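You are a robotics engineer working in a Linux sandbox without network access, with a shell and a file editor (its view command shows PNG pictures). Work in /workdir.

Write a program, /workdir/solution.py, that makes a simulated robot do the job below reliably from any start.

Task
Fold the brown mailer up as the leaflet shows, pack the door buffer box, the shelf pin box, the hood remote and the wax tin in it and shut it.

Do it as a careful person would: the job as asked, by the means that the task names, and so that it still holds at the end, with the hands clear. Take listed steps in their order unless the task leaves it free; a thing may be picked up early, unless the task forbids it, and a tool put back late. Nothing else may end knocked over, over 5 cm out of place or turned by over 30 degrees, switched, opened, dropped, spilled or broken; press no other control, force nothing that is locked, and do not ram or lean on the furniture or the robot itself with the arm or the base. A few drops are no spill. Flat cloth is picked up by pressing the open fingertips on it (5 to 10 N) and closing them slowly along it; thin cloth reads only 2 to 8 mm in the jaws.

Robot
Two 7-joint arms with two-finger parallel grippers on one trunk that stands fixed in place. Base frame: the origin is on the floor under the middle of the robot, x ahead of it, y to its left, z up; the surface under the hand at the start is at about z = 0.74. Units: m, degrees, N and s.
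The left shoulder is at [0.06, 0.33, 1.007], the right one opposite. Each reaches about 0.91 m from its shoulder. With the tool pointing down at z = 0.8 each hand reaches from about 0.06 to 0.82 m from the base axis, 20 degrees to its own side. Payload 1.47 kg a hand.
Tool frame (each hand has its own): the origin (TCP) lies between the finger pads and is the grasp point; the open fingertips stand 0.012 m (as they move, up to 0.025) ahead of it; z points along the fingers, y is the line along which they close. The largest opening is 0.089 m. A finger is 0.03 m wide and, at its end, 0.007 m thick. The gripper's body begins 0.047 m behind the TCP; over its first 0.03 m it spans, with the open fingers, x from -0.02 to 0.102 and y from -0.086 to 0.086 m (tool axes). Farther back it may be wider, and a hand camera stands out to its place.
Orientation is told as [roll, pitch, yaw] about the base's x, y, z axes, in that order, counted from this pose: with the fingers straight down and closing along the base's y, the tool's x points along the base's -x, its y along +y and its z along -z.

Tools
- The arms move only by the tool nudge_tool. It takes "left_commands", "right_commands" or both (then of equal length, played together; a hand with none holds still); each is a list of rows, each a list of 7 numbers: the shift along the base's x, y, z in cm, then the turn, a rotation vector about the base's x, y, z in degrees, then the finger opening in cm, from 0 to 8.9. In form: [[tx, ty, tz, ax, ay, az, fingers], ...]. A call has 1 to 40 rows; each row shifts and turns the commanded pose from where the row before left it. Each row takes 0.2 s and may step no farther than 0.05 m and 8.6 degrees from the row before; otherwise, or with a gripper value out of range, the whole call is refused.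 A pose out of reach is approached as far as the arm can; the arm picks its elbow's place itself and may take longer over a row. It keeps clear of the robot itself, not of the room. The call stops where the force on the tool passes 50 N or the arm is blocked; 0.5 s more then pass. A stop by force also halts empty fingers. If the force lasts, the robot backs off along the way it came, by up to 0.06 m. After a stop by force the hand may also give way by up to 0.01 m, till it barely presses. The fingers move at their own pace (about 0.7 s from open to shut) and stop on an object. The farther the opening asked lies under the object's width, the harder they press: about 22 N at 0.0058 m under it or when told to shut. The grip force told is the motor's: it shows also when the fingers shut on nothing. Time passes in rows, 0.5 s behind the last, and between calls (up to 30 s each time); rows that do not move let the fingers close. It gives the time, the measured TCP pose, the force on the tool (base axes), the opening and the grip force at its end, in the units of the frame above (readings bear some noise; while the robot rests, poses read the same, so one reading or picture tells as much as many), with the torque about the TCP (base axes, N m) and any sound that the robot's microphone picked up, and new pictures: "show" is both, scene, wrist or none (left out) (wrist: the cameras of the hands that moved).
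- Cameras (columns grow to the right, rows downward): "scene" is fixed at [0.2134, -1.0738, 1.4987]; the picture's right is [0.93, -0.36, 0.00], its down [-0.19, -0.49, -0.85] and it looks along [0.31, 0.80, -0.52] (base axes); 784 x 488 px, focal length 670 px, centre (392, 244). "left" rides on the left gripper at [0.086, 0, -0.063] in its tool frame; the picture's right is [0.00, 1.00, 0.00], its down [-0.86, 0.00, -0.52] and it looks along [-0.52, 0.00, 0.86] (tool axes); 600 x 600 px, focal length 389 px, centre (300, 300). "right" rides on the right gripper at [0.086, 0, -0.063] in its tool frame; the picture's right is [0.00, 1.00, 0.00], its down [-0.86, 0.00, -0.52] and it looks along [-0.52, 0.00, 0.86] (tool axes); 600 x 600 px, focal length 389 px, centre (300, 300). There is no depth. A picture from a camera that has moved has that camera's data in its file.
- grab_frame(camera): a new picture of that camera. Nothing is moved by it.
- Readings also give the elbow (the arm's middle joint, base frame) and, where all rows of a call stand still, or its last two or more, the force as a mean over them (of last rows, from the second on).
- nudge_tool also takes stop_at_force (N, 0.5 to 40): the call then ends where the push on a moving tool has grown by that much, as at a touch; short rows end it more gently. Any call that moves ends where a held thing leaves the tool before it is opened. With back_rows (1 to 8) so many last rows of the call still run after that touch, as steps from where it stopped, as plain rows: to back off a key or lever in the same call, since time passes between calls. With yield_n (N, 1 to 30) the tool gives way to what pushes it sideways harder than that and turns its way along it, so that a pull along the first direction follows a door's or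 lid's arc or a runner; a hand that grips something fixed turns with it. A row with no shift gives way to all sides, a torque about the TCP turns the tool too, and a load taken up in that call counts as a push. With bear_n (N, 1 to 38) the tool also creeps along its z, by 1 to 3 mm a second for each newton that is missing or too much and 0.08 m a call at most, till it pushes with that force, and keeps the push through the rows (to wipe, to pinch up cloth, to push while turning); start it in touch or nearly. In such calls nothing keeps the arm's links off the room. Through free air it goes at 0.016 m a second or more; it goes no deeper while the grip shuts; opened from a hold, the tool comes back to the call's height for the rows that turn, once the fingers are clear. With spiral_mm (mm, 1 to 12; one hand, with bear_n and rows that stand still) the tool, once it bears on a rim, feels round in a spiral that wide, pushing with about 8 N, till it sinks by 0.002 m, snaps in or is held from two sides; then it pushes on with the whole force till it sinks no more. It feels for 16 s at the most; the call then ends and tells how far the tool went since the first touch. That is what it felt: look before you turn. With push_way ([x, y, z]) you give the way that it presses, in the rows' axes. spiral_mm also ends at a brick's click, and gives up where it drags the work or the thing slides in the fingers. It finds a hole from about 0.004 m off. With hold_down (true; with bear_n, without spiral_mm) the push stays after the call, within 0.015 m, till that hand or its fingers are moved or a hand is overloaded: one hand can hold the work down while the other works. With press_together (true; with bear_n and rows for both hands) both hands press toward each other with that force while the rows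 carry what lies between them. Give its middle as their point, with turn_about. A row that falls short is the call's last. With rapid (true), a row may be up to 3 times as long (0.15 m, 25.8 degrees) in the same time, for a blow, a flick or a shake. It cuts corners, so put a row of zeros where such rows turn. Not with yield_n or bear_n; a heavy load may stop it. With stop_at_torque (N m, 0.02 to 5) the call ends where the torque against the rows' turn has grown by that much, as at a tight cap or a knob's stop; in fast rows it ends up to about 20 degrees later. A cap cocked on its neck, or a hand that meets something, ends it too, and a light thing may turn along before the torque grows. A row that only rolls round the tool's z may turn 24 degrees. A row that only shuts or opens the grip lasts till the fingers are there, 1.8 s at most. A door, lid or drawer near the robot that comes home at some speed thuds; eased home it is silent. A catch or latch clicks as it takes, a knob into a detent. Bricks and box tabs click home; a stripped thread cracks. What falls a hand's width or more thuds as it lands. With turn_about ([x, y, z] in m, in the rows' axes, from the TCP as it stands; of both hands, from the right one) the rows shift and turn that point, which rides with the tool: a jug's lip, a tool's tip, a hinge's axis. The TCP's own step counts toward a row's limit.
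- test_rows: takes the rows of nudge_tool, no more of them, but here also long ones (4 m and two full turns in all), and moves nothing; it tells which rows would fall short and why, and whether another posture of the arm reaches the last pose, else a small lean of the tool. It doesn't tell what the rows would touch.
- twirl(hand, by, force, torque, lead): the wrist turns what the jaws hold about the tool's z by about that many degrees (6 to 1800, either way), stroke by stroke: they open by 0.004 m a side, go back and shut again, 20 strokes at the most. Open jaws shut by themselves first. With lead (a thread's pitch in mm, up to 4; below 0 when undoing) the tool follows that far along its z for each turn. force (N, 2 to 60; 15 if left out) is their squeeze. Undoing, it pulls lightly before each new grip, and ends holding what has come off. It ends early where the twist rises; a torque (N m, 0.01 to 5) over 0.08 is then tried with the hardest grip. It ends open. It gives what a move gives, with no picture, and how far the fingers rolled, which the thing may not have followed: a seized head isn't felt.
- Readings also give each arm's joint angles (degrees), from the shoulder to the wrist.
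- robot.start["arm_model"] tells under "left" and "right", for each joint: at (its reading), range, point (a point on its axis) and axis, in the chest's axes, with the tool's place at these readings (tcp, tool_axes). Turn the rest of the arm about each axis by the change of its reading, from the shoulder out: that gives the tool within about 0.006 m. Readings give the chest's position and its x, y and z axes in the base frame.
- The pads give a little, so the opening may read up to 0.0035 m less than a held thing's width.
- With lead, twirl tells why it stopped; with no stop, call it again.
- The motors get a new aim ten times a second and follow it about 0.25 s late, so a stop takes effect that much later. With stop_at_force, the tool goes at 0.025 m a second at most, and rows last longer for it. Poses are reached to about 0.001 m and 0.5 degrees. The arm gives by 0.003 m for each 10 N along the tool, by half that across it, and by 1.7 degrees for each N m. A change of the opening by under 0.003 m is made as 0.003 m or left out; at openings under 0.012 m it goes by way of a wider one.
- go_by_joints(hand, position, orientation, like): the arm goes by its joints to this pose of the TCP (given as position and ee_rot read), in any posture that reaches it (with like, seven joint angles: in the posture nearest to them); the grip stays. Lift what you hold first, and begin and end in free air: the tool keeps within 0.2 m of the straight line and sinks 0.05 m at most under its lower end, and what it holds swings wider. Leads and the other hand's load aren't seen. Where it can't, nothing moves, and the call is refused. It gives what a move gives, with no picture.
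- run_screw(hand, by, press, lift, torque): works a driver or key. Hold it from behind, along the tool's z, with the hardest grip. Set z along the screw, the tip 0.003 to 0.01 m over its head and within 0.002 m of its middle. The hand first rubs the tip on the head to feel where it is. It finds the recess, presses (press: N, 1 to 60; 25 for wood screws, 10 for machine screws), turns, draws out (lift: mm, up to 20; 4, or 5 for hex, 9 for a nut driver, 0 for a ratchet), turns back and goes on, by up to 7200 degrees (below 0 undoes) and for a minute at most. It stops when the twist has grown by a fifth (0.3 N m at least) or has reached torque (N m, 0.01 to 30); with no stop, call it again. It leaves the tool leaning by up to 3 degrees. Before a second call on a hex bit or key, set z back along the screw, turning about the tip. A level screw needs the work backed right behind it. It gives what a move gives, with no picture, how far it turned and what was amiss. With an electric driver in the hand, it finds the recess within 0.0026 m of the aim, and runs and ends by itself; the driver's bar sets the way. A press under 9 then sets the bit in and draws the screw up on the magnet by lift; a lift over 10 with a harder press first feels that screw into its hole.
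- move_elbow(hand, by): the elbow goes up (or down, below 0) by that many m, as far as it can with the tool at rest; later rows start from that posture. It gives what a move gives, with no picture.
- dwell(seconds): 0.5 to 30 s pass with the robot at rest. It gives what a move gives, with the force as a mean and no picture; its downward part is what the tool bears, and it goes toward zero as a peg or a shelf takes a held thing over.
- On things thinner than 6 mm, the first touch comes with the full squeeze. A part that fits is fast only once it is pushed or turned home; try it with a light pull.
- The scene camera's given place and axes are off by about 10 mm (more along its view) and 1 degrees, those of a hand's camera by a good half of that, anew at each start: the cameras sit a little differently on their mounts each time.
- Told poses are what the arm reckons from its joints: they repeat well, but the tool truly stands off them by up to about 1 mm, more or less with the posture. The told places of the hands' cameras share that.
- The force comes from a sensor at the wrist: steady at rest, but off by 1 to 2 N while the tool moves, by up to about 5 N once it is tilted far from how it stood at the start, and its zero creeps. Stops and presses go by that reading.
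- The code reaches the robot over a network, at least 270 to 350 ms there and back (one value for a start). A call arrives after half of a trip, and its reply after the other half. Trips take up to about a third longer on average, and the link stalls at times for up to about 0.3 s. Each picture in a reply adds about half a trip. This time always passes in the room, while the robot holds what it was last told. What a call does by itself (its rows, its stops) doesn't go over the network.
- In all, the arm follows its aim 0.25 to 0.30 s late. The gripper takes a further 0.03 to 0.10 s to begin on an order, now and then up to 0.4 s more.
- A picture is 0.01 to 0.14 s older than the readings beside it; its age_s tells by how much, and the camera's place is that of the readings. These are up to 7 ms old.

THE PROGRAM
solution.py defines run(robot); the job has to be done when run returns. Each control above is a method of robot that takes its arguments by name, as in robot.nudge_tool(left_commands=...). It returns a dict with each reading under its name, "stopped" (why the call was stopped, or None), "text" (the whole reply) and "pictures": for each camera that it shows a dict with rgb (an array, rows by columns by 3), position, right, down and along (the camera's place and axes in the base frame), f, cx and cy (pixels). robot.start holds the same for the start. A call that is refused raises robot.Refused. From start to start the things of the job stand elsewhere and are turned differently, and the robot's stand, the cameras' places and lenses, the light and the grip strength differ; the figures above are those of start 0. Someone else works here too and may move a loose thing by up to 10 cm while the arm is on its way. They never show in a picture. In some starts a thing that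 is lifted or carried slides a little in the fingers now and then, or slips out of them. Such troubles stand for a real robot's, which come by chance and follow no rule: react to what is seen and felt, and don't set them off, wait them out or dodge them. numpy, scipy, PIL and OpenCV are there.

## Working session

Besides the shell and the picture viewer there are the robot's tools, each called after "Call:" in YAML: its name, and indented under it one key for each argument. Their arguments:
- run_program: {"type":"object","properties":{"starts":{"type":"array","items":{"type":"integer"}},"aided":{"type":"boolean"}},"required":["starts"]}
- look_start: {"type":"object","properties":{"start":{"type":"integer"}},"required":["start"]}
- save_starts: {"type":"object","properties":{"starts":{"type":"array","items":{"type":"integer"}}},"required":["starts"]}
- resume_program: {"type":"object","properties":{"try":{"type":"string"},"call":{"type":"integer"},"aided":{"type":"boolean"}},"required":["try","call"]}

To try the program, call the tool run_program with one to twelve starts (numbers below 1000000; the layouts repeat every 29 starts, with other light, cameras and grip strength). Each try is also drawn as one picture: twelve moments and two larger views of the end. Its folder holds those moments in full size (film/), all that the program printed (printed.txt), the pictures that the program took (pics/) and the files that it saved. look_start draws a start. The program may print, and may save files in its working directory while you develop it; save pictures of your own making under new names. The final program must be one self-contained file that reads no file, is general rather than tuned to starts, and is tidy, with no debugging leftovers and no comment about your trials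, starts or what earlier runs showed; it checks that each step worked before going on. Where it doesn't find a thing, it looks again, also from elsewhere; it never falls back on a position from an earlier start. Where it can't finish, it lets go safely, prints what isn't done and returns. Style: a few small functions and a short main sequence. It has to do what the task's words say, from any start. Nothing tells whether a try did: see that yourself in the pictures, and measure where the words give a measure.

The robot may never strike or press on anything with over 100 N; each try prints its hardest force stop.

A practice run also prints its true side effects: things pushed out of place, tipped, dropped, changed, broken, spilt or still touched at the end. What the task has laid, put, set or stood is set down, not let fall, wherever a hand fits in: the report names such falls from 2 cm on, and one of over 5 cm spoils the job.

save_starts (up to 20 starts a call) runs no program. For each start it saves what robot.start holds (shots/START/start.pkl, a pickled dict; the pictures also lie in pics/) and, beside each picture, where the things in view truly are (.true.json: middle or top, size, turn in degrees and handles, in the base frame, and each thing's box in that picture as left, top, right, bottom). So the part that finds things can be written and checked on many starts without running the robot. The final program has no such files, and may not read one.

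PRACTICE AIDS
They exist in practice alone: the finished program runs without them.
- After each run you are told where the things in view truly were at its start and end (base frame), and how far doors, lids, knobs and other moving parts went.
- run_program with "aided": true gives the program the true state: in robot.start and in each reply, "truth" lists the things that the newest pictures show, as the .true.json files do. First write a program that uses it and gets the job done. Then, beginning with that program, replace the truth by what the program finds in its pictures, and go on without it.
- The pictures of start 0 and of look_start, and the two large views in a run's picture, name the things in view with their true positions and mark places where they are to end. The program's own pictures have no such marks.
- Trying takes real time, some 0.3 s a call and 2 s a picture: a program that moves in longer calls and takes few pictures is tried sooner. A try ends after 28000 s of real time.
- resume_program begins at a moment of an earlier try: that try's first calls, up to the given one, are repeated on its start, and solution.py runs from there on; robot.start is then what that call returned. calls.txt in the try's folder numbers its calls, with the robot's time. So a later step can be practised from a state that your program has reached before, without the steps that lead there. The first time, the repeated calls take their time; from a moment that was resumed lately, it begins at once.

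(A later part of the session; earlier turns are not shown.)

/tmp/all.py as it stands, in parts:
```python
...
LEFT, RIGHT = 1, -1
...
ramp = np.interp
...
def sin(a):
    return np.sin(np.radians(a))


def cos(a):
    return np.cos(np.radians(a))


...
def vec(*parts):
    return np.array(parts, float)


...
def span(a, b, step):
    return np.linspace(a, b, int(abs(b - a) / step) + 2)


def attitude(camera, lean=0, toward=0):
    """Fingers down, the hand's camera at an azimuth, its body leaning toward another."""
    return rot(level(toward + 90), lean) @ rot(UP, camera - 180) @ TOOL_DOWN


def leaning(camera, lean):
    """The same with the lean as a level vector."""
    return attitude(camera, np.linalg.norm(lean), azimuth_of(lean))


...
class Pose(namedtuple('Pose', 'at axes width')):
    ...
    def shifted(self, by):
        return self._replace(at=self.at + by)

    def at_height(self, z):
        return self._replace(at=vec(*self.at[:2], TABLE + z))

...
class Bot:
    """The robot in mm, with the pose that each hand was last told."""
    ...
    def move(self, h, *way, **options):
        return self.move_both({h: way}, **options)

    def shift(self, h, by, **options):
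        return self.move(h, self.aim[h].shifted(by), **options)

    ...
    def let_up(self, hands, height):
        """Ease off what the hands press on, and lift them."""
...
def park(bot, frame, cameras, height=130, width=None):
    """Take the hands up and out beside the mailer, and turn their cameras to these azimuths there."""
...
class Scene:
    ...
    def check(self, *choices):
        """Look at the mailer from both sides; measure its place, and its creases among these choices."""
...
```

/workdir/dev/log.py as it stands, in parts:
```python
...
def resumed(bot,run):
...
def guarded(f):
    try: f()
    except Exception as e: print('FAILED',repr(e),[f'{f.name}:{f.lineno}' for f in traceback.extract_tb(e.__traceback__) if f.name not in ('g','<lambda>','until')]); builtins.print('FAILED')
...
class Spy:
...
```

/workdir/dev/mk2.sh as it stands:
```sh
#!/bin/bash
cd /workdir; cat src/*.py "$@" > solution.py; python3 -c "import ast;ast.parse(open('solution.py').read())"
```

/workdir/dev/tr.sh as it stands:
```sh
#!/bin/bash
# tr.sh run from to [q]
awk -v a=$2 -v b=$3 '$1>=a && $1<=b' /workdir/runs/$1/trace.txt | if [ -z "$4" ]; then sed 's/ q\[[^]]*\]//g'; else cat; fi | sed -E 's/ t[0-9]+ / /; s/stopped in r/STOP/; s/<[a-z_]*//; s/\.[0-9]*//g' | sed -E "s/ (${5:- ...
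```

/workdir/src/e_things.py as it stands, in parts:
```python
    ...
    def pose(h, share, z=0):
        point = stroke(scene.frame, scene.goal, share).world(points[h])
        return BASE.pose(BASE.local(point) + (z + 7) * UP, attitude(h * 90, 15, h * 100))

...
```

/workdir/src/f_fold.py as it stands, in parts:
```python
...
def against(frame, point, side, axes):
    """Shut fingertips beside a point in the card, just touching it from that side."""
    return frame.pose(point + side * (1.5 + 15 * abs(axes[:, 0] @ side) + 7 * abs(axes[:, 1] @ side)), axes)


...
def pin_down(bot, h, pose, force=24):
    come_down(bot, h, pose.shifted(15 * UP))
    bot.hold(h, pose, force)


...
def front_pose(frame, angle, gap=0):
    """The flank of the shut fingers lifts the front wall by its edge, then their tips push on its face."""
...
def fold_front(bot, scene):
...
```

```bash
cd /workdir; dev/tr.sh 084_start617 205 250 '' 'feL|beL|l|feR|beR'; echo ------; dev/tr.sh 084_start622 52 66 q
```

```text
205 let_up |L [-0 37 96] F[-0 -0 0] w30 T[-0 2] 0 iR=21 oR=42 f=59 b=56
206 draw_ears |L [0 99 87] F[-0 -0 0] w89 T[-0 2] -0 iR=21 oR=42 f=59 b=56
207 touch |L [-0 99 73] F[-0 -0 -0] w89 T[-0 2] -0 iR=21 oR=42 f=59 b=56
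208 touch STOP |L [0 99 68] F[-0 -0 0] w89 T[-0 2] -0 iR=21 oR=42 f=59 b=56
209 draw_ears |L [-0 93 55] F[0 0 4] w26 T[-0 2] -0 iR=21 oR=39 f=87 b=83
211 draw_ears |L [-0 101 86] F[-0 -0 0] w89 T[-0 2] -0 iR=21 oR=39 f=69 b=66
212 touch |L [0 101 72] F[-0 -0 0] w89 T[-0 2] -0 iR=21 oR=39 f=69 b=66
213 touch STOP |L [0 101 66] F[-0 -0 0] w89 T[-0 2] -0 iR=21 oR=39 f=69 b=66
214 draw_ears |L [-1 95 49] F[-0 0 5] w14 T[-0 2] -0 iR=21 oR=38 f=91 b=88
216 stand_walls_up |L [-2 95 50] F[-0 -0 4] w17 T[-0 2] -0 iR=21 oR=38 f=90 b=87
218 iron_top |l [-2 95 50] F[-0 0 4] w17 |R [-9 -195 79] F[0 0 0] w0 T[-0 2] -0 iR=21 oR=38 f=90 b=87
219 iron_top |l [-2 95 50] F[-0 -0 4] w17 |R [-9 -90 71] F[-1 -2 10] w0 T[-0 2] -0 toR=40 iR=35 oR=90 f=90 b=87
220 iron_top |l [-2 95 50] F[-0 0 4] w17 |R [-9 -87 64] F[3 0 15] w0 T[-0 2] -0 toR=96 iR=22 oR=90 f=90 b=87
221 iron_top |l [-2 95 50] F[-0 0 4] w17 |R [-9 -90 66] F[0 0 4] w0 T[-0 2] -0 toR=79 iR=22 oR=88 f=90 b=87
222 iron_top |l [-2 95 50] F[-0 -0 4] w17 |R [-9 -103 61] F[0 0 1] w70 T[-0 2] -0 toR=74 iR=28 oR=73 f=90 b=87
223 roll_in |l [-2 95 50] F[-0 -0 4] w17 |R [-9 -84 15] F[0 1 1] w34 T[-0 2] -0 iR=60 oR=89 toR=98 f=90 b=87
224 roll_in |l [-2 95 50] F[0 -0 4] w17 |R [-9 -96 16] F[-0 1 5] w9 T[-0 -1] -0 iR=111 oR=90 toR=69 f=91 b=88
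225 grip |l [-2 95 50] F[0 -0 4] w17 |R [-9 -96 15] F[-0 1 5] w9 T[-0 -1] -0 iR=111 oR=90 toR=70 f=91 b=88
226 roll_in |l [-2 95 50] F[0 -0 4] w17 |R [-9 -96 14] F[-0 0 21] w9 T[-0 -1] -0 iR=110 oR=90 toR=70 f=91 b=88
227 roll_in |l [-2 95 50] F[-0 -0 4] w17 |R [-9 -96 13] F[-0 1 6] w9 T[-0 -1] -0 iR=100 oR=90 toR=80 f=91 b=88
228 grip |l [-2 95 50] F[-0 -0 4] w17 |R [-9 -96 14] F[0 0 0] w44 T[-0 -1] -0 iR=99 oR=90 toR=80 f=91 b=88
229 roll_in |l [-2 95 50] F[-0 -0 4] w17 |R [-10 -96 124] F[0 0 -0] w44 T[-0 -1] -0 toR=80 iR=99 oR=90 f=91 b=88
230 grip |l [-2 95 50] F[-0 -0 4] w17 |R [-10 -96 123] F[0 0 0] w0 T[-0 -1] -0 toR=80 iR=99 oR=90 f=91 b=88
231 roll_in |l [-2 95 50] F[-0 -0 4] w17 |R [-9 -95 79] F[0 0 0] w0 T[-0 -1] -0 toR=80 iR=99 oR=90 f=91 b=88
232 roll_in |l [-2 95 50] F[-0 -0 4] w17 |R [-9 -95 67] F[0 0 0] w0 T[-0 -1] -0 toR=80 iR=99 oR=90 f=91 b=88
233 roll_in |l [-2 95 50] F[-0 -0 4] w17 |R [-8 -94 65] F[3 1 34] w0 T[-0 -1] -0 toR=95 oR=90 iR=86 f=91 b=88
234 let_up |l [-2 95 50] F[-0 0 4] w17 |R [-7 -94 68] F[0 0 -0] w0 T[-0 -1] -0 toR=94 iR=86 oR=90 f=91 b=88
235 let_up |l [-2 95 50] F[-0 -0 4] w17 |R [-8 -94 125] F[0 0 -0] w0 T[-0 -1] -0 toR=94 oR=90 iR=86 f=91 b=88
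236 catch_flap<genexpr> |l [-2 95 50] F[-0 0 4] w17 |R [-7 -125 123] F[-0 0 0] w80 T[-0 -1] -0 toR=94 oR=90 iR=86 f=91 b=88
237 catch_flap<genexpr> |l [-2 95 50] F[-0 0 4] w17 |R [-7 -62 66] F[-0 -1 0] w80 T[-0 -1] -0 toR=94 iR=86 oR=90 f=91 b=88
238 roll_in<genexpr> |l [-2 95 50] F[-1 0 5] w17 |R [-8 -82 14] F[0 0 -0] w33 T[-0 4] -0 iR=86 oR=90 toR=93 f=91 b=88
239 roll_in<genexpr> |l [-2 95 50] F[0 -0 3] w18 |R [-7 -93 13] F[-0 2 1] w9 T[-0 1] -0 oR=90 iR=87 toR=93 f=91 b=89
240 grip |l [-2 95 50] F[-0 -0 4] w18 |R [-7 -93 13] F[-0 3 1] w9 T[-0 1] 0 oR=90 iR=87 toR=93 f=91 b=89
241 roll_in<genexpr> |l [-2 95 50] F[0 -0 4] w18 |R [-7 -93 13] F[0 2 20] w10 T[-0 1] 0 oR=90 iR=87 toR=93 f=91 b=89
242 roll_in<genexpr> |l [-2 95 50] F[0 -0 4] w18 |R [-7 -93 13] F[-0 1 8] w10 T[-0 1] 0 oR=90 iR=87 toR=93 f=91 b=89
243 grip |l [-2 95 50] F[-0 -0 4] w17 |R [-7 -93 14] F[0 0 -0] w44 T[-0 0] -0 oR=90 iR=87 toR=92 f=91 b=89
244 roll_in<genexpr> |l [-2 95 50] F[-0 -0 5] w17 |R [-8 -95 123] F[0 0 -0] w44 T[-0 0] -0 toR=92 oR=90 iR=87 f=91 b=89
245 grip |l [-2 95 50] F[-0 -0 5] w17 |R [-7 -96 122] F[0 0 0] w0 T[-0 0] -0 toR=92 oR=90 iR=87 f=91 b=89
246 roll_in<genexpr> |l [-2 95 50] F[-0 -0 5] w17 |R [-7 -94 78] F[0 0 0] w0 T[-0 0] -0 toR=92 oR=90 iR=87 f=91 b=89
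247 roll_in<genexpr> |l [-2 95 50] F[-0 -0 4] w17 |R [-7 -94 66] F[0 0 0] w0 T[-0 0] -0 toR=92 oR=90 iR=87 f=91 b=89
248 roll_in<genexpr> |l [-2 95 50] F[0 -0 4] w18 |R [-7 -94 65] F[1 -0 37] w0 T[-0 0] -0 toR=94 oR=90 iR=87 f=91 b=89
249 let_up |l [-2 95 50] F[-0 -0 5] w17 |R [-4 -93 68] F[-0 0 -0] w0 T[-0 0] -0 toR=92 iR=87 oR=90 f=91 b=89
250 let_up |l [-2 95 50] F[-0 -0 4] w17 |R [-7 -94 125] F[-0 0 -0] w0 T[-0 0] -0 toR=92 oR=90 iR=87 f=91 b=89
------
52 travel |L [-14 254 105] F[0 0 -0] w0 q[21 5 -4 128 0 47 18] |R [-14 -255 106] F[0 -0 0] w0 q[13 3 -11 130 1 47 90] T[-0 -0] 0
53 come_down |L [28 -22 17] F[-0 1 -0] w0 q[19 40 14 101 53 37 -13] T[-0 -0] 0
54 touch |L [28 -22 9] F[-0 1 -0] w0 q[18 42 14 101 53 36 -14] T[-0 -0] 0
55 touch STOP |L [28 -22 7] F[-0 1 0] w0 q[18 42 14 101 53 36 -14] T[-0 -1] -0
56 bear |L [29 -22 5] F[-0 -1 23] w0 q[17 42 16 102 55 35 -18] T[0 -1] 0
57 fold_front |l [29 -22 5] F[-0 -0 24] w0 |R [-136 -47 -9] F[0 -0 0] w0 q[25 9 9 150 -13 18 135] T[0 -1] 0
58 fold_front |l [31 -20 5] F[2 1 23] w0 |R [-50 -47 50] F[-0 -0 -0] w0 q[17 6 11 146 10 12 108] T[5 -0] 0 f=8
59 fold_front |l [31 -20 5] F[2 1 23] w0 |R [-25 -48 36] F[-0 -0 -0] w0 q[15 11 12 142 13 9 103] T[5 -0] 0 f=8
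60 fold_front |l [31 -20 5] F[2 0 23] w0 |R [-90 -47 46] F[-0 -0 -0] w0 q[22 2 10 148 -3 20 123] T[5 -0] 0 f=8
61 fold_front |l [31 -20 5] F[2 1 23] w0 |R [-110 -106 106] F[0 -0 -0] w0 q[19 -16 6 154 4 32 111] T[5 -0] 0 f=8
62 let_up |L [31 -20 5] F[0 3 5] w0 q[18 42 15 101 54 36 -15] T[5 -0] 0 f=8
63 let_up |L [28 -21 61] F[-0 1 -0] w0 q[18 35 14 103 52 39 -11] T[3 -0] 0 f=8
64 travel |L [13 253 233] F[0 0 0] w89 q[25 2 -9 112 1 67 106] |R [9 -254 238] F[0 -0 0] w88 q[8 -1 -6 114 0 67 92] T[3 -0] 0 f=8
```

```bash
cd /workdir; cat dev/ed.py; cat > dev/x.py <<'EOF'
def run(robot):
    bot=Bot(Spy(robot))
    def f():
        scene=resumed(bot,'084_start622'); scene.check()
        frame, start = scene.frame, 0
        park(bot, frame, {LEFT: 0, RIGHT: -90}, width=0)
        pin_down(bot, LEFT, frame.pose((28, -22, 3), attitude(0, 40, 80)))
        first = front_pose(frame, start, 10)
        bot.move(RIGHT, first.shifted(frame.axes @ (0, -80, 0)).at_height(110), first.at_height(90), first)
        for a in range(0,60,3):
            bot.move(RIGHT, front_pose(frame, a), step=4)
    guarded(f)
EOF
dev/mk2.sh dev/log.py dev/x.py; grep -h "fold_front" runs/08[14]_start*/trace.txt | awk '{print}' | grep -v "^$" | awk 'NR%5==2' | cut -c1-200 | head -30
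```

```text
def sub(f,a,b,n=1):
    s=open(f).read(); assert s.count(a)>=1,(f,a); open(f,'w').write(s.replace(a,b) if n==0 else s.replace(a,b,n))
def between(f,a,b,new):
    s=open(f).read(); i=s.index(a); j=s.index(b,i) if b else len(s); open(f,'w').write(s[:i]+new+s[j:])
82 t234 fold_front |l [29.4 -21.2 4.6] F[2.4 -1.6 23.8] w0 |R [-52.5 -46.3 48.8] F[-2.9 0.7 0.6] w0 q[13 9 23 143 -13 12 138] T[3.5 -0.6] 0.7 f=105
87 t245 let_up<fold_front |L [27.9 -21.2 62.8] F[-0.2 0.5 0.2] w0 q[16 26 8 115 56 44 -21] T[2.5 -0.7] 0.7 f=69
92 t200 fold_front |l [30.7 -21.3 5.5] F[3.4 -1.2 24.1] w0 |R [-112.6 -106.1 104.7] F[0.1 0.3 -0.4] w0 q[26 -11 13 149 0 31 128] T[4.5 0.5] 0.9 f=69
86 t191 fold_front |l [29.9 -21.6 4.8] F[2.6 -1.7 23.7] w0 |R [-28.7 -47.5 36.2] F[-3.7 0.6 1.5] w0 q[18 12 15 142 -2 8 125] T[2.9 1.] 0.3 f=134
57 t129 fold_front |l [29. -21.9 4.6] F[2. -2.8 24.3] w0 |R [-137.8 -47.1 -10.5] F[0.1 0.4 0.2] w0 q[37 15 10 141 -17 22 153] T[0.4 -1.5] -0.2
62 t148 let_up<fold_front |L [30. -20.9 6.] F[1.1 1.7 4.4] w0 q[18 33 6 113 60 43 -28] T[3.4 -0.5] 0.7 f=69
81 t179 fold_front |l [30.4 -19.7 5.2] F[3.4 -1.8 23.9] w0 |R [-91.6 -48.6 44.2] F[-0.1 0. 0.5] w0 q[43 10 2 138 -9 22 142] T[3.4 0.2] 0.3 f=69
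80 t174 fold_front |l [30.2 -21.2 5.5] F[-0.3 -0.7 23.9] w0 |R [-53.4 -46.9 47.6] F[-3.7 0.4 -0.2] w0 q[12 3 19 150 12 11 107] T[2.6 -1.1] 0.9 f=104
85 t186 let_up<fold_front |L [26.8 -21.8 62.3] F[-1.6 0.5 -1.2] w0 q[24 31 9 108 59 39 -15] T[1.6 -0.1] 0.6 f=69
145 t310 fold_front |l [30.9 -20.2 5.5] F[1.7 -0.4 24.4] w0 |R [-111.6 -105.9 106.3] F[-0.3 -0.3 -0.8] w0 q[38 -8 4 146 -5 32 137] T[3.3 0.8] 0.8 f=69
75 t161 fold_front |l [31.7 -19.8 5.8] F[3.6 -1.5 22.9] w0 |R [-29.3 -46.1 36.1] F[-3.1 0.6 2.5] w0 q[29 17 10 135 -6 11 132] T[2.6 -0.1] 1.4 f=134
73 t153 fold_front |l [28.9 -23.1 4.6] F[-0.1 -3.1 23.9] w0 |R [-139.2 -48.2 -10.8] F[-0.1 -0.4 0.2] w0 q[23 7 14 154 -16 17 143] T[2. -0.7] -0.2
78 t170 let_up<fold_front |L [30.1 -22.2 5.7] F[0.7 0.2 4.1] w0 q[20 39 14 106 56 35 -18] T[3. -0.6] 0.7 f=68
108 t225 fold_front |l [31.1 -20.8 5.1] F[3.4 -1.4 23.6] w0 |R [-90.6 -45.5 45.9] F[0.5 -0.1 0.1] w0 q[28 1 8 149 -7 20 133] T[4. 0.3] 1.3 f=69
47 t113 fold_front |l [27.8 -21.9 4.5] F[2.7 -1.6 23.6] w0 |R [-52.7 -47.5 48.6] F[-2.9 0.3 -0.7] w0 q[20 2 11 151 9 11 113] T[2.6 0.7] 0.7 f=105
52 t124 let_up<fold_front |L [25.5 -22.5 60.7] F[0.1 0.2 0.4] w0 q[26 31 7 108 58 40 -15] T[2.6 0.7] 0.7 f=69
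77 t177 fold_front |l [30.5 -21.8 5.2] F[4.1 -0.2 23.5] w0 |R [-110.9 -105.7 105.4] F[-0.1 0.1 0.] w0 q[29 -16 3 154 0 31 121] T[2.3 -0.1] 0.7 f=69
86 t180 fold_front |l [30.1 -21.9 5.2] F[3.7 -2.1 23.1] w0 |R [-28.6 -47.2 36.] F[-4.5 -0.3 2.7] w0 q[22 12 12 142 -3 8 126] T[3. -0.4] 0.6 f=135
94 t250 fold_front |l [27.7 -22. 6.] F[-0.1 -1. 24.9] w0 |R [-137.8 -48.1 -11.2] F[-0.3 0.2 0.4] w0 q[22 7 14 154 -18 16 144] T[1.8 -0.9] 0.1
99 t268 let_up<fold_front |L [28.8 -21.5 7.3] F[1.4 0.7 4.3] w0 q[23 38 10 105 58 37 -18] T[2.8 -0.9] 0.7 f=69
100 t222 fold_front |l [29.6 -21.5 5.7] F[3. -1.2 23.7] w0 |R [-91. -47. 46.7] F[-0.4 0.1 0.1] w0 q[26 10 18 138 -16 23 147] T[1.7 1.2] 0.7 f=70
58 t132 fold_front |l [29.9 -20.9 5.4] F[0.9 -0.2 24.2] w0 |R [-52.3 -48.1 48.5] F[-2.9 0. 0.2] w0 q[17 2 14 151 12 10 108] T[3. -0.3] 0.9 f=105
63 t143 let_up<fold_front |L [27.3 -21.2 62.1] F[-1.2 0.9 -0.9] w0 q[24 30 9 108 57 39 -14] T[2. -0.3] 0.9 f=69
50 t122 fold_front |l [30.5 -21.6 5.8] F[1.7 -1. 24.5] w0 |R [-112. -106.2 105.2] F[0.2 0.4 0.4] w0 q[20 -18 11 156 5 32 116] T[2. 0.5] 0.8 f=69
91 t184 fold_front |l [30.3 -20.6 5.] F[3.7 -0.8 24.6] w0 |R [-29.1 -45.6 36.] F[-4.5 0.3 2.3] w0 q[26 15 12 137 -10 10 137] T[3. 0.2] 0.6 f=134
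81 t183 fold_front |l [29.4 -22.5 5.4] F[0.9 -0.9 24.8] w0 |R [-137.9 -47.6 -10.9] F[0.2 0.4 0.] w0 q[23 10 4 150 -10 16 127] T[1.1 0.6] -0.2
86 t201 let_up<fold_front |L [30.9 -21.4 6.1] F[1.2 1.7 6.8] w0 q[19 49 16 89 44 37 -6] T[4.1 1.6] 0.4 f=68
76 t164 fold_front |l [30.1 -22. 5.5] F[2.8 -2. 23.7] w0 |R [-91.3 -45.9 46.8] F[0.5 0.1 -0.2] w0 q[23 1 13 150 -6 19 132] T[3.4 -0.9] 0.8 f=69
58 t141 fold_front |l [31.9 -20.2 5.4] F[2. 1.2 23.4] w0 |R [-50.5 -47.9 50.] F[-0.3 -0.7 -0.6] w0 q[17 6 11 146 10 12 108] T[5.3 -0.2] 0.9 f=8
63 t153 let_up<fold_front |L [28. -21.3 61.] F[-0.5 1.1 -0.7] w0 q[18 35 14 103 52 39 -11] T[3.3 -0.2] 0.9 f=8
```

Call:
resume_program:
  try: "084_start622"
  call: 51
  aided: true

```text
start 622: the program ran to its end; ended at 157 s after 32 calls; force stops 0; side effects: wb box is still touched; wb box front is still touched; picture: runs/085_start622/film.png
truly, at the start (base frame, m): brown mailer middle [0.584, -0.103, 0.741], turned -63.0 degrees; door buffer box middle [0.666, -0.428, 0.748], turned -109.0 degrees; brown mailer inside top [0.587, -0.101, 0.743], turned -63.0 degrees; shelf pin box middle [0.567, 0.192, 0.749], turned -73.0 degrees; hood remote middle [0.521, -0.466, 0.748], turned -118.0 degrees; wax tin middle [0.717, 0.163, 0.749], turned 145.0 degrees; brown mailer left inner wall middle [0.494, 0.075, 0.741], turned to 0.0 degrees (shut 90.0, open 0.0); brown mailer left wall top middle [0.509, 0.044, 0.741], turned to 0.0 degrees (shut 90.0, open 0.0); brown mailer left outer wall middle [0.525, 0.013, 0.741], turned to -0.0 degrees (shut 90.0, open 0.0); brown mailer left front ear middle [0.449, -0.035, 0.741], turned to -0.0 degrees (shut 90.0, open 0.0); brown mailer right front ear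 middle [0.559, -0.251, 0.741], turned to -0.0 degrees (shut 90.0, open 0.0); brown mailer left back ear middle [0.609, 0.046, 0.741], turned to 0.0 degrees (shut 90.0, open 0.0); brown mailer right inner wall middle [0.674, -0.28, 0.741], turned to 0.0 degrees (shut 90.0, open 0.0); brown mailer right wall top middle [0.658, -0.25, 0.741], turned to 0.0 degrees (shut 90.0, open 0.0); brown mailer right outer wall middle [0.642, -0.219, 0.741], turned to -0.0 degrees (shut 90.0, open 0.0); brown mailer front wall middle [0.503, -0.143, 0.741], turned to 0.0 degrees (shut 90.0, open 0.0)
truly, at the end (base frame, m): brown mailer middle [0.518, -0.06, 0.741], turned -88.0 degrees; door buffer box middle [0.666, -0.428, 0.748], turned -109.0 degrees; brown mailer inside top [0.522, -0.06, 0.743], turned -88.0 degrees; shelf pin box middle [0.601, 0.229, 0.749], turned -72.0 degrees; hood remote middle [0.521, -0.466, 0.748], turned -118.0 degrees; wax tin middle [0.717, 0.163, 0.749], turned 145.0 degrees; brown mailer back wall middle [0.609, -0.057, 0.742], turned to 0.0 degrees (shut 90.0, open 0.0); brown mailer front wall middle [0.442, -0.063, 0.768], turned to 56.4 degrees (shut 90.0, open 0.0); brown mailer right front ear middle [0.447, -0.184, 0.767], turned to 0.1 degrees (shut 90.0, open 0.0); brown mailer right outer wall middle [0.522, -0.19, 0.742], turned to 0.0 degrees (shut 90.0, open 0.0); brown mailer right back ear middle [0.611, -0.178, 0.742], turned to 0.0 degrees (shut 90.0, open 0.0); brown mailer left outer wall middle [0.513, 0.07, 0.742], turned to 0.0 degrees (shut 90.0, open 0.0); brown mailer left back ear middle [0.603, 0.064, 0.742], turned to 0.0 degrees (shut 90.0, open 0.0); brown mailer lid middle [0.697, -0.054, 0.742], turned to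 -0.0 degrees (shut 90.0, open 0.0); brown mailer right wall top middle [0.524, -0.225, 0.742], turned to 0.1 degrees (shut 90.0, open 0.0); brown mailer left front ear middle [0.438, 0.059, 0.767], turned to 0.0 degrees (shut 90.0, open 0.0)
truly, parts that move: brown mailer left inner wall turns from 90 (shut) to 0 (open) degrees: 0 at the start, 0 to 0 on the way, 0 at the end; brown mailer left wall top turns from 90 (shut) to 0 (open) degrees: 0 at the start, 0 to 0 on the way, -0 at the end; brown mailer left outer wall turns from 90 (shut) to 0 (open) degrees: -0 at the start, -0 to -0 on the way, 0 at the end; brown mailer left front ear turns from 90 (shut) to 0 (open) degrees: -0 at the start, -0 to -0 on the way, 0 at the end; brown mailer right front ear turns from 90 (shut) to 0 (open) degrees: -0 at the start, -0 to 0.1 on the way, 0.1 at the end; brown mailer left back ear turns from 90 (shut) to 0 (open) degrees: 0 at the start, 0 to 0 on the way, 0 at the end; brown mailer right inner wall turns from 90 (shut) to 0 (open) degrees: 0 at the start, 0 to 0 on the way, -0 at the end; brown mailer right wall top turns from 90 (shut) to 0 (open) degrees: 0 at the start, 0 to 0.1 on the way, 0.1 at the end
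```

```bash
cd /workdir; cut -c1-200 runs/085_start622/trace.txt | sed 's/ q\[[^]]*\]//g' | tail -24
```

```text
9 t128 touch<hold |L [28.3 -23.1 9.] F[-0.3 1.3 -0.5] w0 T[-0.9 0.] 0.0
10 t130 touch<hold stopped in r |L [28.7 -22.8 7.3] F[-0.5 1.2 0.5] w0 T[-0.9 -1.] -0.3
11 t133 bear<hold |L [29.2 -22.9 5.3] F[-0.3 -1.3 24.2] w0 T[0.1 -1.] 0.0
12 t136 _run_code |l [29.2 -22.9 5.3] F[-0.6 -1.2 24.3] w0 |R [-137. -47.5 -10.3] F[0.6 -0.1 0.4] w0 T[0.1 -1.] 0.0
13 t138 _run_code |l [29.5 -22.8 5.5] F[0.3 -1.6 23.8] w0 |R [-133.4 -48.3 -11.7] F[-10.3 -0.1 3.1] w0 T[0.1 -1.] 0.0 f=-2
14 t139 _run_code |l [30.4 -22.8 5.2] F[0.9 -1.5 23.4] w0 |R [-132.5 -49. -9.9] F[-8.9 0.3 0.6] w0 T[1.1 -1.] 0.0
15 t140 _run_code |l [30.6 -22.6 5.2] F[1.2 -1.4 23.3] w0 |R [-132.2 -49. -6.9] F[-8.7 -0.4 -0.8] w0 T[1.1 -1.] 0.3 f=3
16 t141 _run_code |l [30.6 -22.6 5.2] F[1.4 -1.8 23.] w0 |R [-132.2 -48.9 -4.] F[-9.1 -0.4 -0.7] w0 T[1.1 -1.] 0.3 f=5
17 t142 _run_code |l [30.6 -22.6 5.2] F[1.3 -1.7 23.1] w0 |R [-131.8 -49. -1.1] F[-8.8 -0.1 -1.1] w0 T[1.1 -1.] 0.3 f=8
18 t143 _run_code |l [30.9 -22.6 5.2] F[1.8 -0.8 23.4] w0 |R [-131.5 -49.2 1.3] F[-9.7 -0.8 -1.3] w0 T[1.1 -1.] 0.3 f=10
19 t144 _run_code |l [30.9 -22.6 5.1] F[1.8 -0.9 23.2] w0 |R [-130.8 -49.4 4.] F[-9.7 -0.9 -1.7] w0 T[2.1 -1.] 0.3 f=13
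20 t145 _run_code |l [30.9 -22.3 5.2] F[2.1 -0.7 23.1] w0 |R [-129.8 -49.5 7.3] F[-10.4 -1.1 -1.8] w0 T[2.1 -1.] 0.6 f=16
21 t146 _run_code |l [31. -22.3 5.1] F[1.9 -0.7 23.4] w0 |R [-128.7 -49.3 10.1] F[-11.2 -1.1 0.1] w0 T[2.1 -1.] 0.6 f=19
22 t147 _run_code |l [31.9 -21.3 5.1] F[2.1 -0.9 22.4] w0 |R [-125.6 -49. 13.9] F[-8. -0.1 -1.] w0 T[4.1 -0.1] 0.9 f=21
23 t148 _run_code |l [32. -21.3 5.1] F[2.4 -0.2 23.] w0 |R [-124.6 -49.2 15.8] F[-8.5 -0.9 -0.9] w0 T[4.1 -0.1] 0.9 f=23
24 t149 _run_code |l [32. -21.3 5.1] F[2.5 -0.2 23.] w0 |R [-123.1 -48.9 19.4] F[-9.6 -1.3 0.2] w0 T[4.1 -0.1] 0.9 f=27
25 t150 _run_code |l [32. -21.3 5.1] F[2.7 -0.3 22.8] w0 |R [-121.7 -48.8 22.1] F[-10.2 -1.6 0.9] w0 T[4.1 -0.1] 0.9 f=30
26 t151 _run_code |l [32. -21.3 5.1] F[2.7 -0.4 23.] w0 |R [-119.6 -48.9 25.5] F[-9.7 -0.1 1.5] w0 T[4.1 -0.1] 0.9 f=34
27 t152 _run_code |l [32.1 -21.3 5.1] F[2.7 -0.5 22.7] w0 |R [-118. -48.7 27.5] F[-11.4 -2.5 3.4] w0 T[4.1 -0.1] 0.9 f=36
28 t153 _run_code |l [32.1 -21.3 5.1] F[2.8 -0.5 22.6] w0 |R [-115.4 -48.6 30.8] F[-12. -1.3 4.7] w0 T[4.1 -0.1] 0.9 f=40
29 t154 _run_code |l [32.1 -21.3 5.1] F[3. -0.4 22.6] w0 |R [-112.9 -48.7 33.4] F[-12.3 -1.5 5.9] w0 T[4.1 -0.1] 0.9 f=43
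30 t155 _run_code |l [32.1 -21.3 5.1] F[2.7 -0.4 22.8] w0 |R [-109. -48. 35.8] F[-8.8 -0.3 4.] w0 T[4.1 -0.1] 0.9 f=48
31 t156 _run_code |l [32.1 -21.3 5.1] F[2.6 -0.3 23.] w0 |R [-105.4 -47.7 37.] F[-7.3 -0.5 3.4] w0 T[4.1 -0.1] 0.6 f=52
32 t157 _run_code |l [32.1 -21.2 5.1] F[2.8 -0.6 22.9] w0 |R [-101.5 -47.5 39.1] F[-6.3 -0.3 2.5] w0 T[4.1 -0.1] 0.6 f=56
```

```bash
cd /workdir; cat > dev/x.py <<'EOF'
def front_pose2(frame, angle, gap=0, l0=5, d0=10, extra=1):
    lean = ramp(angle, [20, 120], [l0, 14])
    axes = leaning(-90, [-lean, -ramp(angle, [40, 120], [0, 12])])
    crease, along, below = vec(-59 - gap, -48, 1.5), vec(-cos(angle), 0, sin(angle)), vec(-sin(angle), 0, -cos(angle))
    if angle >= 90 - lean:
        return against(frame, crease + ramp(angle, [78, 130], [49, 46]) * along, below, axes)
    edge = crease + 62 * along + 1.5 * below + (ramp(angle, [0, 4, 20, 45], [0, extra, extra, 0]), 0, 0)
    return frame.pose(edge + axes[:, 2] * ramp(angle, [0, 60], [d0, 13]) - 7 * vec(cos(lean), 0, sin(lean)), axes)
V=dict(l0=12,d0=10,extra=1); HOLD=32
def run(robot):
    bot=Bot(Spy(robot))
    def f():
        scene=resumed(bot,'084_start622'); scene.check()
        frame, start = scene.frame, 0
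        park(bot, frame, {LEFT: 0, RIGHT: -90}, width=0)
        pin_down(bot, LEFT, frame.pose((28, -22, 3), attitude(0, 40, 80)),HOLD)
        P=lambda a,g=0: front_pose2(frame,a,g,**V)
        first = P(start, 10)
        bot.move(RIGHT, first.shifted(frame.axes @ (0, -80, 0)).at_height(110), first.at_height(90), first)
        for a0,a1 in ((0,15),(15,30),(30,45),(45,75),(75,143)):
            bot.move(RIGHT, *[P(a) for a in span(a0,a1,3)], step=4)
        bot.move(RIGHT, *[P(a, 5) for a in span(135, 70, 10)])
        bot.shift(RIGHT, frame.axes @ (-20, -60, 60))
        bot.let_up([LEFT], 60)
    guarded(f)
EOF
dev/mk2.sh dev/log.py dev/x.py
```

```text
(no output)
```

Call:
resume_program:
  try: "084_start622"
  call: 51
  aided: true

```text
start 622: the program ran to its end; ended at 161 s after 21 calls; force stops 0; side effects: none; picture: runs/086_start622/film.png
truly, at the start (base frame, m): brown mailer middle [0.584, -0.103, 0.741], turned -63.0 degrees; door buffer box middle [0.666, -0.428, 0.748], turned -109.0 degrees; brown mailer inside top [0.587, -0.101, 0.743], turned -63.0 degrees; shelf pin box middle [0.567, 0.192, 0.749], turned -73.0 degrees; hood remote middle [0.521, -0.466, 0.748], turned -118.0 degrees; wax tin middle [0.717, 0.163, 0.749], turned 145.0 degrees; brown mailer left inner wall middle [0.494, 0.075, 0.741], turned to 0.0 degrees (shut 90.0, open 0.0); brown mailer left wall top middle [0.509, 0.044, 0.741], turned to 0.0 degrees (shut 90.0, open 0.0); brown mailer left outer wall middle [0.525, 0.013, 0.741], turned to -0.0 degrees (shut 90.0, open 0.0); brown mailer left front ear middle [0.449, -0.035, 0.741], turned to -0.0 degrees (shut 90.0, open 0.0); brown mailer right front ear middle [0.559, -0.251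, 0.741], turned to -0.0 degrees (shut 90.0, open 0.0); brown mailer left back ear middle [0.609, 0.046, 0.741], turned to 0.0 degrees (shut 90.0, open 0.0); brown mailer right inner wall middle [0.674, -0.28, 0.741], turned to 0.0 degrees (shut 90.0, open 0.0); brown mailer right wall top middle [0.658, -0.25, 0.741], turned to 0.0 degrees (shut 90.0, open 0.0); brown mailer right outer wall middle [0.642, -0.219, 0.741], turned to -0.0 degrees (shut 90.0, open 0.0); brown mailer front wall middle [0.503, -0.143, 0.741], turned to 0.0 degrees (shut 90.0, open 0.0)
truly, at the end (base frame, m): brown mailer middle [0.515, -0.061, 0.742], turned -89.0 degrees; door buffer box middle [0.666, -0.428, 0.748], turned -109.0 degrees; brown mailer inside top [0.519, -0.061, 0.743], turned -89.0 degrees; shelf pin box middle [0.601, 0.229, 0.749], turned -72.0 degrees; hood remote middle [0.521, -0.466, 0.748], turned -118.0 degrees; wax tin middle [0.717, 0.163, 0.749], turned 145.0 degrees; brown mailer back wall middle [0.605, -0.059, 0.742], turned to -0.0 degrees (shut 90.0, open 0.0); brown mailer right front ear middle [0.448, -0.184, 0.77], turned to -1.2 degrees (shut 90.0, open 0.0); brown mailer front wall middle [0.445, -0.063, 0.771], turned to 69.4 degrees (shut 90.0, open 0.0); brown mailer right outer wall middle [0.518, -0.191, 0.742], turned to 0.0 degrees (shut 90.0, open 0.0); brown mailer right back ear middle [0.607, -0.18, 0.742], turned to 0.0 degrees (shut 90.0, open 0.0); brown mailer left outer wall middle [0.511, 0.069, 0.742], turned to 0.0 degrees (shut 90.0, open 0.0); brown mailer left back ear middle [0.601, 0.063, 0.742], turned to 0.0 degrees (shut 90.0, open 0.0); brown mailer left front ear middle [0.442, 0.058, 0.77], turned to -1.2 degrees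 (shut 90.0, open 0.0); brown mailer lid middle [0.694, -0.056, 0.741], turned to -0.0 degrees (shut 90.0, open 0.0); brown mailer right wall top middle [0.519, -0.226, 0.742], turned to 0.1 degrees (shut 90.0, open 0.0)
truly, parts that move: brown mailer left inner wall turns from 90 (shut) to 0 (open) degrees: 0 at the start, 0 to 0 on the way, 0 at the end; brown mailer left wall top turns from 90 (shut) to 0 (open) degrees: 0 at the start, 0 to 0 on the way, -0 at the end; brown mailer left outer wall turns from 90 (shut) to 0 (open) degrees: -0 at the start, -0 to 0.1 on the way, 0 at the end; brown mailer left front ear turns from 90 (shut) to 0 (open) degrees: -0 at the start, -1.7 to -0 on the way, -1.2 at the end; brown mailer right front ear turns from 90 (shut) to 0 (open) degrees: -0 at the start, -1.7 to 0.1 on the way, -1.2 at the end; brown mailer left back ear turns from 90 (shut) to 0 (open) degrees: 0 at the start, 0 to 0 on the way, 0 at the end; brown mailer right inner wall turns from 90 (shut) to 0 (open) degrees: 0 at the start, 0 to 0 on the way, -0 at the end; brown mailer right wall top turns from 90 (shut) to 0 (open) degrees: 0 at the start, 0 to 0.1 on the way, 0.1 at the end
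```

```bash
cd /workdir; cut -c1-220 runs/086_start622/trace.txt | tail -12
```

```text
10 t130 touch<hold stopped in r |L [27.5 -22.1 7.3] F[-0.4 1.1 0.3] w0 q[19 41 14 101 53 35 -14] T[-0.8 -0.5] -0.2
11 t133 bear<hold |L [28.3 -22.5 5.3] F[-0.4 -0.1 32.8] w0 q[17 42 16 102 55 33 -18] T[0.1 -1.5] 0.1
12 t136 _run_code |l [28.3 -22.4 5.3] F[-0.4 -0.5 31.9] w0 |R [-135.8 -47.3 -11.3] F[0.4 -0.2 -0.3] w0 q[19 9 12 152 -44 12 162] T[0.1 -1.5] 0.1
13 t139 _run_code |l [28.9 -22.1 5.3] F[1.2 -0.9 30.5] w0 |R [-130.9 -48.3 0.5] F[-10.2 -0.3 -1.5] w0 q[16 7 16 152 -34 14 153] T[1.1 -1.5] 0.1 f=11
14 t141 _run_code |l [29.2 -22.5 5.1] F[1.7 -1. 30.5] w0 |R [-126. -48.7 15.3] F[-13.7 -1.6 1.4] w0 q[15 5 18 152 -27 16 147] T[1.1 -1.5] 0.3 f=25
15 t144 _run_code |l [29.3 -22.4 5.1] F[1.5 -0.9 31.7] w0 |R [-113.2 -47.5 30.3] F[-8.3 -0.1 2.8] w0 q[14 3 18 151 -24 17 143] T[1.1 -1.5] 0.3 f=45
16 t147 _run_code |l [29.3 -22.4 5.1] F[1.2 -0.7 32.] w0 |R [-82.8 -46.3 46.] F[-2.8 -0.4 -0.9] w0 q[11 3 19 149 -11 15 129] T[1.1 -1.5] 0.3 f=77
17 t152 _run_code |l [29.3 -22.4 5.1] F[1.3 -0.7 31.9] w0 |R [-29.6 -46.6 35.2] F[-6.4 -0.7 1.7] w0 q[6 12 20 143 5 9 109] T[1.1 -1.5] 0.3 f=136
18 t155 _run_code |l [29.2 -22.3 5.1] F[1. -0.6 32.] w0 |R [-90.3 -46.6 45.6] F[0.3 -0.5 -0.1] w0 q[12 2 19 150 -12 15 130] T[1.1 -1.5] 0.3 f=70
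19 t157 |l [29.3 -22.3 5.1] F[0.9 -0.6 32.] w0 |R [-109.2 -106.5 105.6] F[0.3 -0.5 -0.3] w0 q[13 -17 14 157 6 27 110] T[1.1 -1.5] 0.3 f=70
20 t159 let_up<_run_code |L [29.3 -22.2 5.6] F[-0.7 2.5 6.1] w0 q[18 42 15 101 53 35 -14] T[1.1 -1.5] 0.3 f=70
21 t161 let_up<_run_code |L [27.1 -22.7 60.] F[-0.3 1. -0.9] w0 q[18 35 15 104 52 38 -12] T[1.1 -1.5] 0.3 f=69
```

```bash
cd /workdir; sed -i 's/^V=dict.*/V=dict(l0=5,d0=11,extra=1); HOLD=33/' dev/x.py; dev/mk2.sh dev/log.py dev/x.py
```

```text
(no output)
```

Call:
resume_program:
  try: "084_start622"
  call: 51
  aided: true

```text
start 622: the program ran to its end; ended at 161 s after 21 calls; force stops 0; side effects: none; picture: runs/087_start622/film.png
truly, at the start (base frame, m): brown mailer middle [0.584, -0.103, 0.741], turned -63.0 degrees; door buffer box middle [0.666, -0.428, 0.748], turned -109.0 degrees; brown mailer inside top [0.587, -0.101, 0.743], turned -63.0 degrees; shelf pin box middle [0.567, 0.192, 0.749], turned -73.0 degrees; hood remote middle [0.521, -0.466, 0.748], turned -118.0 degrees; wax tin middle [0.717, 0.163, 0.749], turned 145.0 degrees; brown mailer left inner wall middle [0.494, 0.075, 0.741], turned to 0.0 degrees (shut 90.0, open 0.0); brown mailer left wall top middle [0.509, 0.044, 0.741], turned to 0.0 degrees (shut 90.0, open 0.0); brown mailer left outer wall middle [0.525, 0.013, 0.741], turned to -0.0 degrees (shut 90.0, open 0.0); brown mailer left front ear middle [0.449, -0.035, 0.741], turned to -0.0 degrees (shut 90.0, open 0.0); brown mailer right front ear middle [0.559, -0.251, 0.741], turned to -0.0 degrees (shut 90.0, open 0.0); brown mailer left back ear middle [0.609, 0.046, 0.741], turned to 0.0 degrees (shut 90.0, open 0.0); brown mailer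 right inner wall middle [0.674, -0.28, 0.741], turned to 0.0 degrees (shut 90.0, open 0.0); brown mailer right wall top middle [0.658, -0.25, 0.741], turned to 0.0 degrees (shut 90.0, open 0.0); brown mailer right outer wall middle [0.642, -0.219, 0.741], turned to -0.0 degrees (shut 90.0, open 0.0); brown mailer front wall middle [0.503, -0.143, 0.741], turned to 0.0 degrees (shut 90.0, open 0.0)
truly, at the end (base frame, m): brown mailer middle [0.514, -0.061, 0.742], turned -89.0 degrees; door buffer box middle [0.666, -0.428, 0.748], turned -109.0 degrees; brown mailer inside top [0.518, -0.061, 0.743], turned -89.0 degrees; shelf pin box middle [0.601, 0.229, 0.749], turned -72.0 degrees; hood remote middle [0.521, -0.466, 0.748], turned -118.0 degrees; wax tin middle [0.717, 0.163, 0.749], turned 145.0 degrees; brown mailer back wall middle [0.605, -0.059, 0.742], turned to -0.0 degrees (shut 90.0, open 0.0); brown mailer right front ear middle [0.447, -0.184, 0.77], turned to -1.1 degrees (shut 90.0, open 0.0); brown mailer front wall middle [0.444, -0.063, 0.771], turned to 69.8 degrees (shut 90.0, open 0.0); brown mailer right outer wall middle [0.517, -0.191, 0.742], turned to 0.0 degrees (shut 90.0, open 0.0); brown mailer right back ear middle [0.606, -0.18, 0.742], turned to 0.0 degrees (shut 90.0, open 0.0); brown mailer left outer wall middle [0.511, 0.069, 0.742], turned to 0.0 degrees (shut 90.0, open 0.0); brown mailer left back ear middle [0.6, 0.062, 0.742], turned to 0.0 degrees (shut 90.0, open 0.0); brown mailer left front ear middle [0.441, 0.059, 0.77], turned to -1.1 degrees (shut 90.0, open 0.0); brown mailer lid middle [0.694, -0.057, 0.742], turned to 0.0 degrees (shut 90.0, open 0.0); brown mailer right wall top middle [0.518, -0.226,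 0.742], turned to 0.1 degrees (shut 90.0, open 0.0)
truly, parts that move: brown mailer left inner wall turns from 90 (shut) to 0 (open) degrees: 0 at the start, 0 to 0 on the way, 0 at the end; brown mailer left wall top turns from 90 (shut) to 0 (open) degrees: 0 at the start, 0 to 0 on the way, -0 at the end; brown mailer left outer wall turns from 90 (shut) to 0 (open) degrees: -0 at the start, -0 to -0 on the way, 0 at the end; brown mailer left front ear turns from 90 (shut) to 0 (open) degrees: -0 at the start, -3 to -0 on the way, -1.1 at the end; brown mailer right front ear turns from 90 (shut) to 0 (open) degrees: -0 at the start, -3 to 0.1 on the way, -1.1 at the end; brown mailer left back ear turns from 90 (shut) to 0 (open) degrees: 0 at the start, 0 to 0 on the way, 0 at the end; brown mailer right inner wall turns from 90 (shut) to 0 (open) degrees: 0 at the start, 0 to 0 on the way, -0 at the end; brown mailer right wall top turns from 90 (shut) to 0 (open) degrees: 0 at the start, 0 to 0.1 on the way, 0.1 at the end
```

```bash
cd /workdir; cut -c1-220 runs/087_start622/trace.txt | tail -11
```

```text
11 t133 bear<hold |L [28.7 -22.2 5.2] F[-0.4 0.3 33.8] w0 q[17 42 16 102 55 34 -18] T[0.1 -1.6] 0.1
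12 t136 _run_code |l [28.7 -22.2 5.2] F[-0.3 0.2 33.7] w0 |R [-137.5 -47.5 -11.5] F[0.4 -0.2 0.3] w0 q[25 10 9 150 -14 17 136] T[0.1 -1.6] 0.1
13 t139 _run_code |l [29.2 -22.2 5.2] F[0.9 -0.5 32.9] w0 |R [-132.1 -48.7 0.4] F[-11.3 0.4 -1.2] w0 q[24 8 10 148 -11 21 132] T[0.1 -1.6] 0.3 f=11
14 t141 _run_code |l [29.4 -22.3 5.3] F[1.4 -0.7 32.5] w0 |R [-127.3 -48.9 15.4] F[-13.3 -2.1 1.7] w0 q[24 6 11 148 -10 23 131] T[1.1 -1.6] 0.3 f=25
15 t143 _run_code |l [29.5 -22.3 5.3] F[1.4 -0.6 32.6] w0 |R [-114.5 -47.7 30.6] F[-8.8 -1.1 3.8] w0 q[23 4 10 148 -10 23 131] T[1.1 -1.6] 0.3 f=45
16 t147 _run_code |l [29.5 -22.3 5.3] F[1. -0.6 32.9] w0 |R [-84. -45.8 45.5] F[-3.1 0.9 -1.6] w0 q[21 4 10 146 -3 19 122] T[1.1 -1.6] 0.3 f=77
17 t152 _run_code |l [29.5 -22.3 5.3] F[1.2 -0.4 32.8] w0 |R [-29.3 -46.3 35.1] F[-7. 0.2 2.4] w0 q[15 11 13 142 14 9 102] T[1.1 -1.6] 0.3 f=136 feR=-3 feL=-3
18 t155 _run_code |l [29.5 -22.3 5.3] F[1.3 -0.8 32.3] w0 |R [-91. -46.8 45.7] F[-0.3 -0.7 -0.5] w0 q[21 3 10 148 -4 19 124] T[1.1 -1.6] 0.3 f=70
19 t157 |l [29.5 -22.3 5.3] F[0.9 -0.4 33.] w0 |R [-110.1 -105.4 105.8] F[-0. -0.3 -0.1] w0 q[19 -15 6 154 4 31 111] T[1.1 -1.6] 0.3 f=70
20 t159 let_up<_run_code |L [29.7 -22.4 5.8] F[-0.9 2.8 6.4] w0 q[18 42 14 101 53 36 -15] T[1.1 -1.6] 0.3 f=70
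21 t161 let_up<_run_code |L [27.4 -21.9 61.6] F[-0.4 0.9 -0.8] w0 q[18 34 15 104 52 38 -12] T[0.1 -1.6] 0.1 f=70
```

```bash
cd /workdir; cat > dev/x.py <<'EOF'
def run(robot):
    bot=Bot(Spy(robot))
    def f():
        scene=resumed(bot,'084_start622'); scene.check()
        fold_front(bot,scene)
    guarded(f)
EOF
dev/mk2.sh dev/log.py dev/x.py
```

```text
(no output)
```

Call:
resume_program:
  try: "084_start622"
  call: 51
  aided: true

```text
start 622: the program ran to its end; ended at 162 s after 21 calls; force stops 0; side effects: none; picture: runs/088_start622/film.png
truly, at the start (base frame, m): brown mailer middle [0.584, -0.103, 0.741], turned -63.0 degrees; door buffer box middle [0.666, -0.428, 0.748], turned -109.0 degrees; brown mailer inside top [0.587, -0.101, 0.743], turned -63.0 degrees; shelf pin box middle [0.567, 0.192, 0.749], turned -73.0 degrees; hood remote middle [0.521, -0.466, 0.748], turned -118.0 degrees; wax tin middle [0.717, 0.163, 0.749], turned 145.0 degrees; brown mailer left inner wall middle [0.494, 0.075, 0.741], turned to 0.0 degrees (shut 90.0, open 0.0); brown mailer left wall top middle [0.509, 0.044, 0.741], turned to 0.0 degrees (shut 90.0, open 0.0); brown mailer left outer wall middle [0.525, 0.013, 0.741], turned to -0.0 degrees (shut 90.0, open 0.0); brown mailer left front ear middle [0.449, -0.035, 0.741], turned to -0.0 degrees (shut 90.0, open 0.0); brown mailer right front ear middle [0.559, -0.251, 0.741], turned to -0.0 degrees (shut 90.0, open 0.0); brown mailer left back ear middle [0.609, 0.046, 0.741], turned to 0.0 degrees (shut 90.0, open 0.0); brown mailer right inner wall middle [0.674, -0.28, 0.741], turned to 0.0 degrees (shut 90.0, open 0.0); brown mailer right wall top middle [0.658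, -0.25, 0.741], turned to 0.0 degrees (shut 90.0, open 0.0); brown mailer right outer wall middle [0.642, -0.219, 0.741], turned to -0.0 degrees (shut 90.0, open 0.0); brown mailer front wall middle [0.503, -0.143, 0.741], turned to 0.0 degrees (shut 90.0, open 0.0)
truly, at the end (base frame, m): brown mailer middle [0.517, -0.06, 0.741], turned -88.0 degrees; door buffer box middle [0.666, -0.428, 0.748], turned -109.0 degrees; brown mailer inside top [0.521, -0.06, 0.743], turned -88.0 degrees; shelf pin box middle [0.601, 0.229, 0.749], turned -72.0 degrees; hood remote middle [0.521, -0.466, 0.748], turned -118.0 degrees; wax tin middle [0.717, 0.163, 0.749], turned 145.0 degrees; brown mailer left inner wall middle [0.51, 0.139, 0.742], turned to 0.0 degrees (shut 90.0, open 0.0); brown mailer right inner wall middle [0.523, -0.259, 0.742], turned to -0.0 degrees (shut 90.0, open 0.0); brown mailer left wall top middle [0.511, 0.104, 0.742], turned to -0.0 degrees (shut 90.0, open 0.0); brown mailer right wall top middle [0.522, -0.225, 0.742], turned to 0.1 degrees (shut 90.0, open 0.0); brown mailer right front ear middle [0.45, -0.184, 0.769], turned to -0.6 degrees (shut 90.0, open 0.0); brown mailer left front ear middle [0.442, 0.058, 0.769], turned to -0.7 degrees (shut 90.0, open 0.0); brown mailer left outer wall middle [0.512, 0.069, 0.742], turned to 0.0 degrees (shut 90.0, open 0.0); brown mailer right outer wall middle [0.521, -0.19, 0.742], turned to 0.0 degrees (shut 90.0, open 0.0); brown mailer left back ear middle [0.602, 0.064, 0.742], turned to 0.0 degrees (shut 90.0, open 0.0); brown mailer right back ear middle [0.61, -0.179, 0.742], turned to 0.0 degrees (shut 90.0, open 0.0)
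truly, parts that move: brown mailer left inner wall turns from 90 (shut) to 0 (open) degrees: 0 at the start, 0 to 0 on the way, 0 at the end; brown mailer left wall top turns from 90 (shut) to 0 (open) degrees: 0 at the start, 0 to 0 on the way, -0 at the end; brown mailer left outer wall turns from 90 (shut) to 0 (open) degrees: -0 at the start, -0 to -0 on the way, 0 at the end; brown mailer left front ear turns from 90 (shut) to 0 (open) degrees: -0 at the start, -0.7 to -0 on the way, -0.7 at the end; brown mailer right front ear turns from 90 (shut) to 0 (open) degrees: -0 at the start, -0.7 to 0.1 on the way, -0.6 at the end; brown mailer left back ear turns from 90 (shut) to 0 (open) degrees: 0 at the start, 0 to 0 on the way, 0 at the end; brown mailer right inner wall turns from 90 (shut) to 0 (open) degrees: 0 at the start, 0 to 0 on the way, -0 at the end; brown mailer right wall top turns from 90 (shut) to 0 (open) degrees: 0 at the start, 0 to 0.1 on the way, 0.1 at the end
```

```bash
cd /workdir; cut -c1-220 runs/088_start622/trace.txt | tail -9
```

```text
11 t133 bear<hold |L [28.4 -22.7 5.3] F[1.5 -1.7 23.6] w0 q[17 42 16 102 55 34 -17] T[0.1 -1.6] 0.1
12 t136 fold_front |l [28.4 -22.7 5.3] F[1.2 -1.5 24.] w0 |R [-137.7 -47.1 -10.2] F[0.4 0.1 0.] w0 q[25 9 9 150 -15 17 137] T[0.1 -1.6] 0.1
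13 t145 fold_front |l [30.7 -21.4 5.2] F[1.6 0.7 24.] w0 |R [-53.1 -46.9 48.3] F[-3.4 -0.8 -0.8] w0 q[17 6 12 146 9 12 108] T[3.2 -0.7] 0.9 f=104
14 t148 fold_front |l [30.7 -21.4 5.2] F[2. 0.4 23.5] w0 |R [-28.4 -46.7 36.1] F[-3.9 -0.5 2.5] w0 q[15 11 12 143 12 9 104] T[3.2 -0.7] 0.9 f=134
15 t150 fold_front |l [30.7 -21.4 5.2] F[2.1 0.3 23.7] w0 |R [-91.5 -46.8 46.] F[0. 0. -0.4] w0 q[21 2 10 148 -5 19 124] T[3.2 -0.7] 0.9 f=68
16 t153 fold_front |l [30.7 -21.4 5.2] F[1.8 0.4 24.] w0 |R [-111.1 -106.3 105.8] F[0.8 -0.2 -0.3] w0 q[19 -16 6 154 3 31 111] T[3.2 -0.7] 0.9 f=68
17 t154 let_up<fold_front |L [30.6 -21.3 5.9] F[0.2 3. 5.2] w0 q[18 42 15 101 53 35 -15] T[3.2 -0.7] 0.9 f=68
18 t156 let_up<fold_front |L [27. -22.7 60.3] F[-0.6 1.4 -1.] w0 q[18 35 15 104 51 38 -11] T[3.2 -0.7] 0.9 f=68
19 t161 travel<park |L [13.8 254.2 233.6] F[0.1 0.1 -0.1] w89 q[24 2 -8 112 1 66 106] |R [8.7 -253.5 237.4] F[0. 0.2 0.2] w88 q[8 -1 -6 115 0 66 91] T[3.2 -0.7] 0.9 f=68
```

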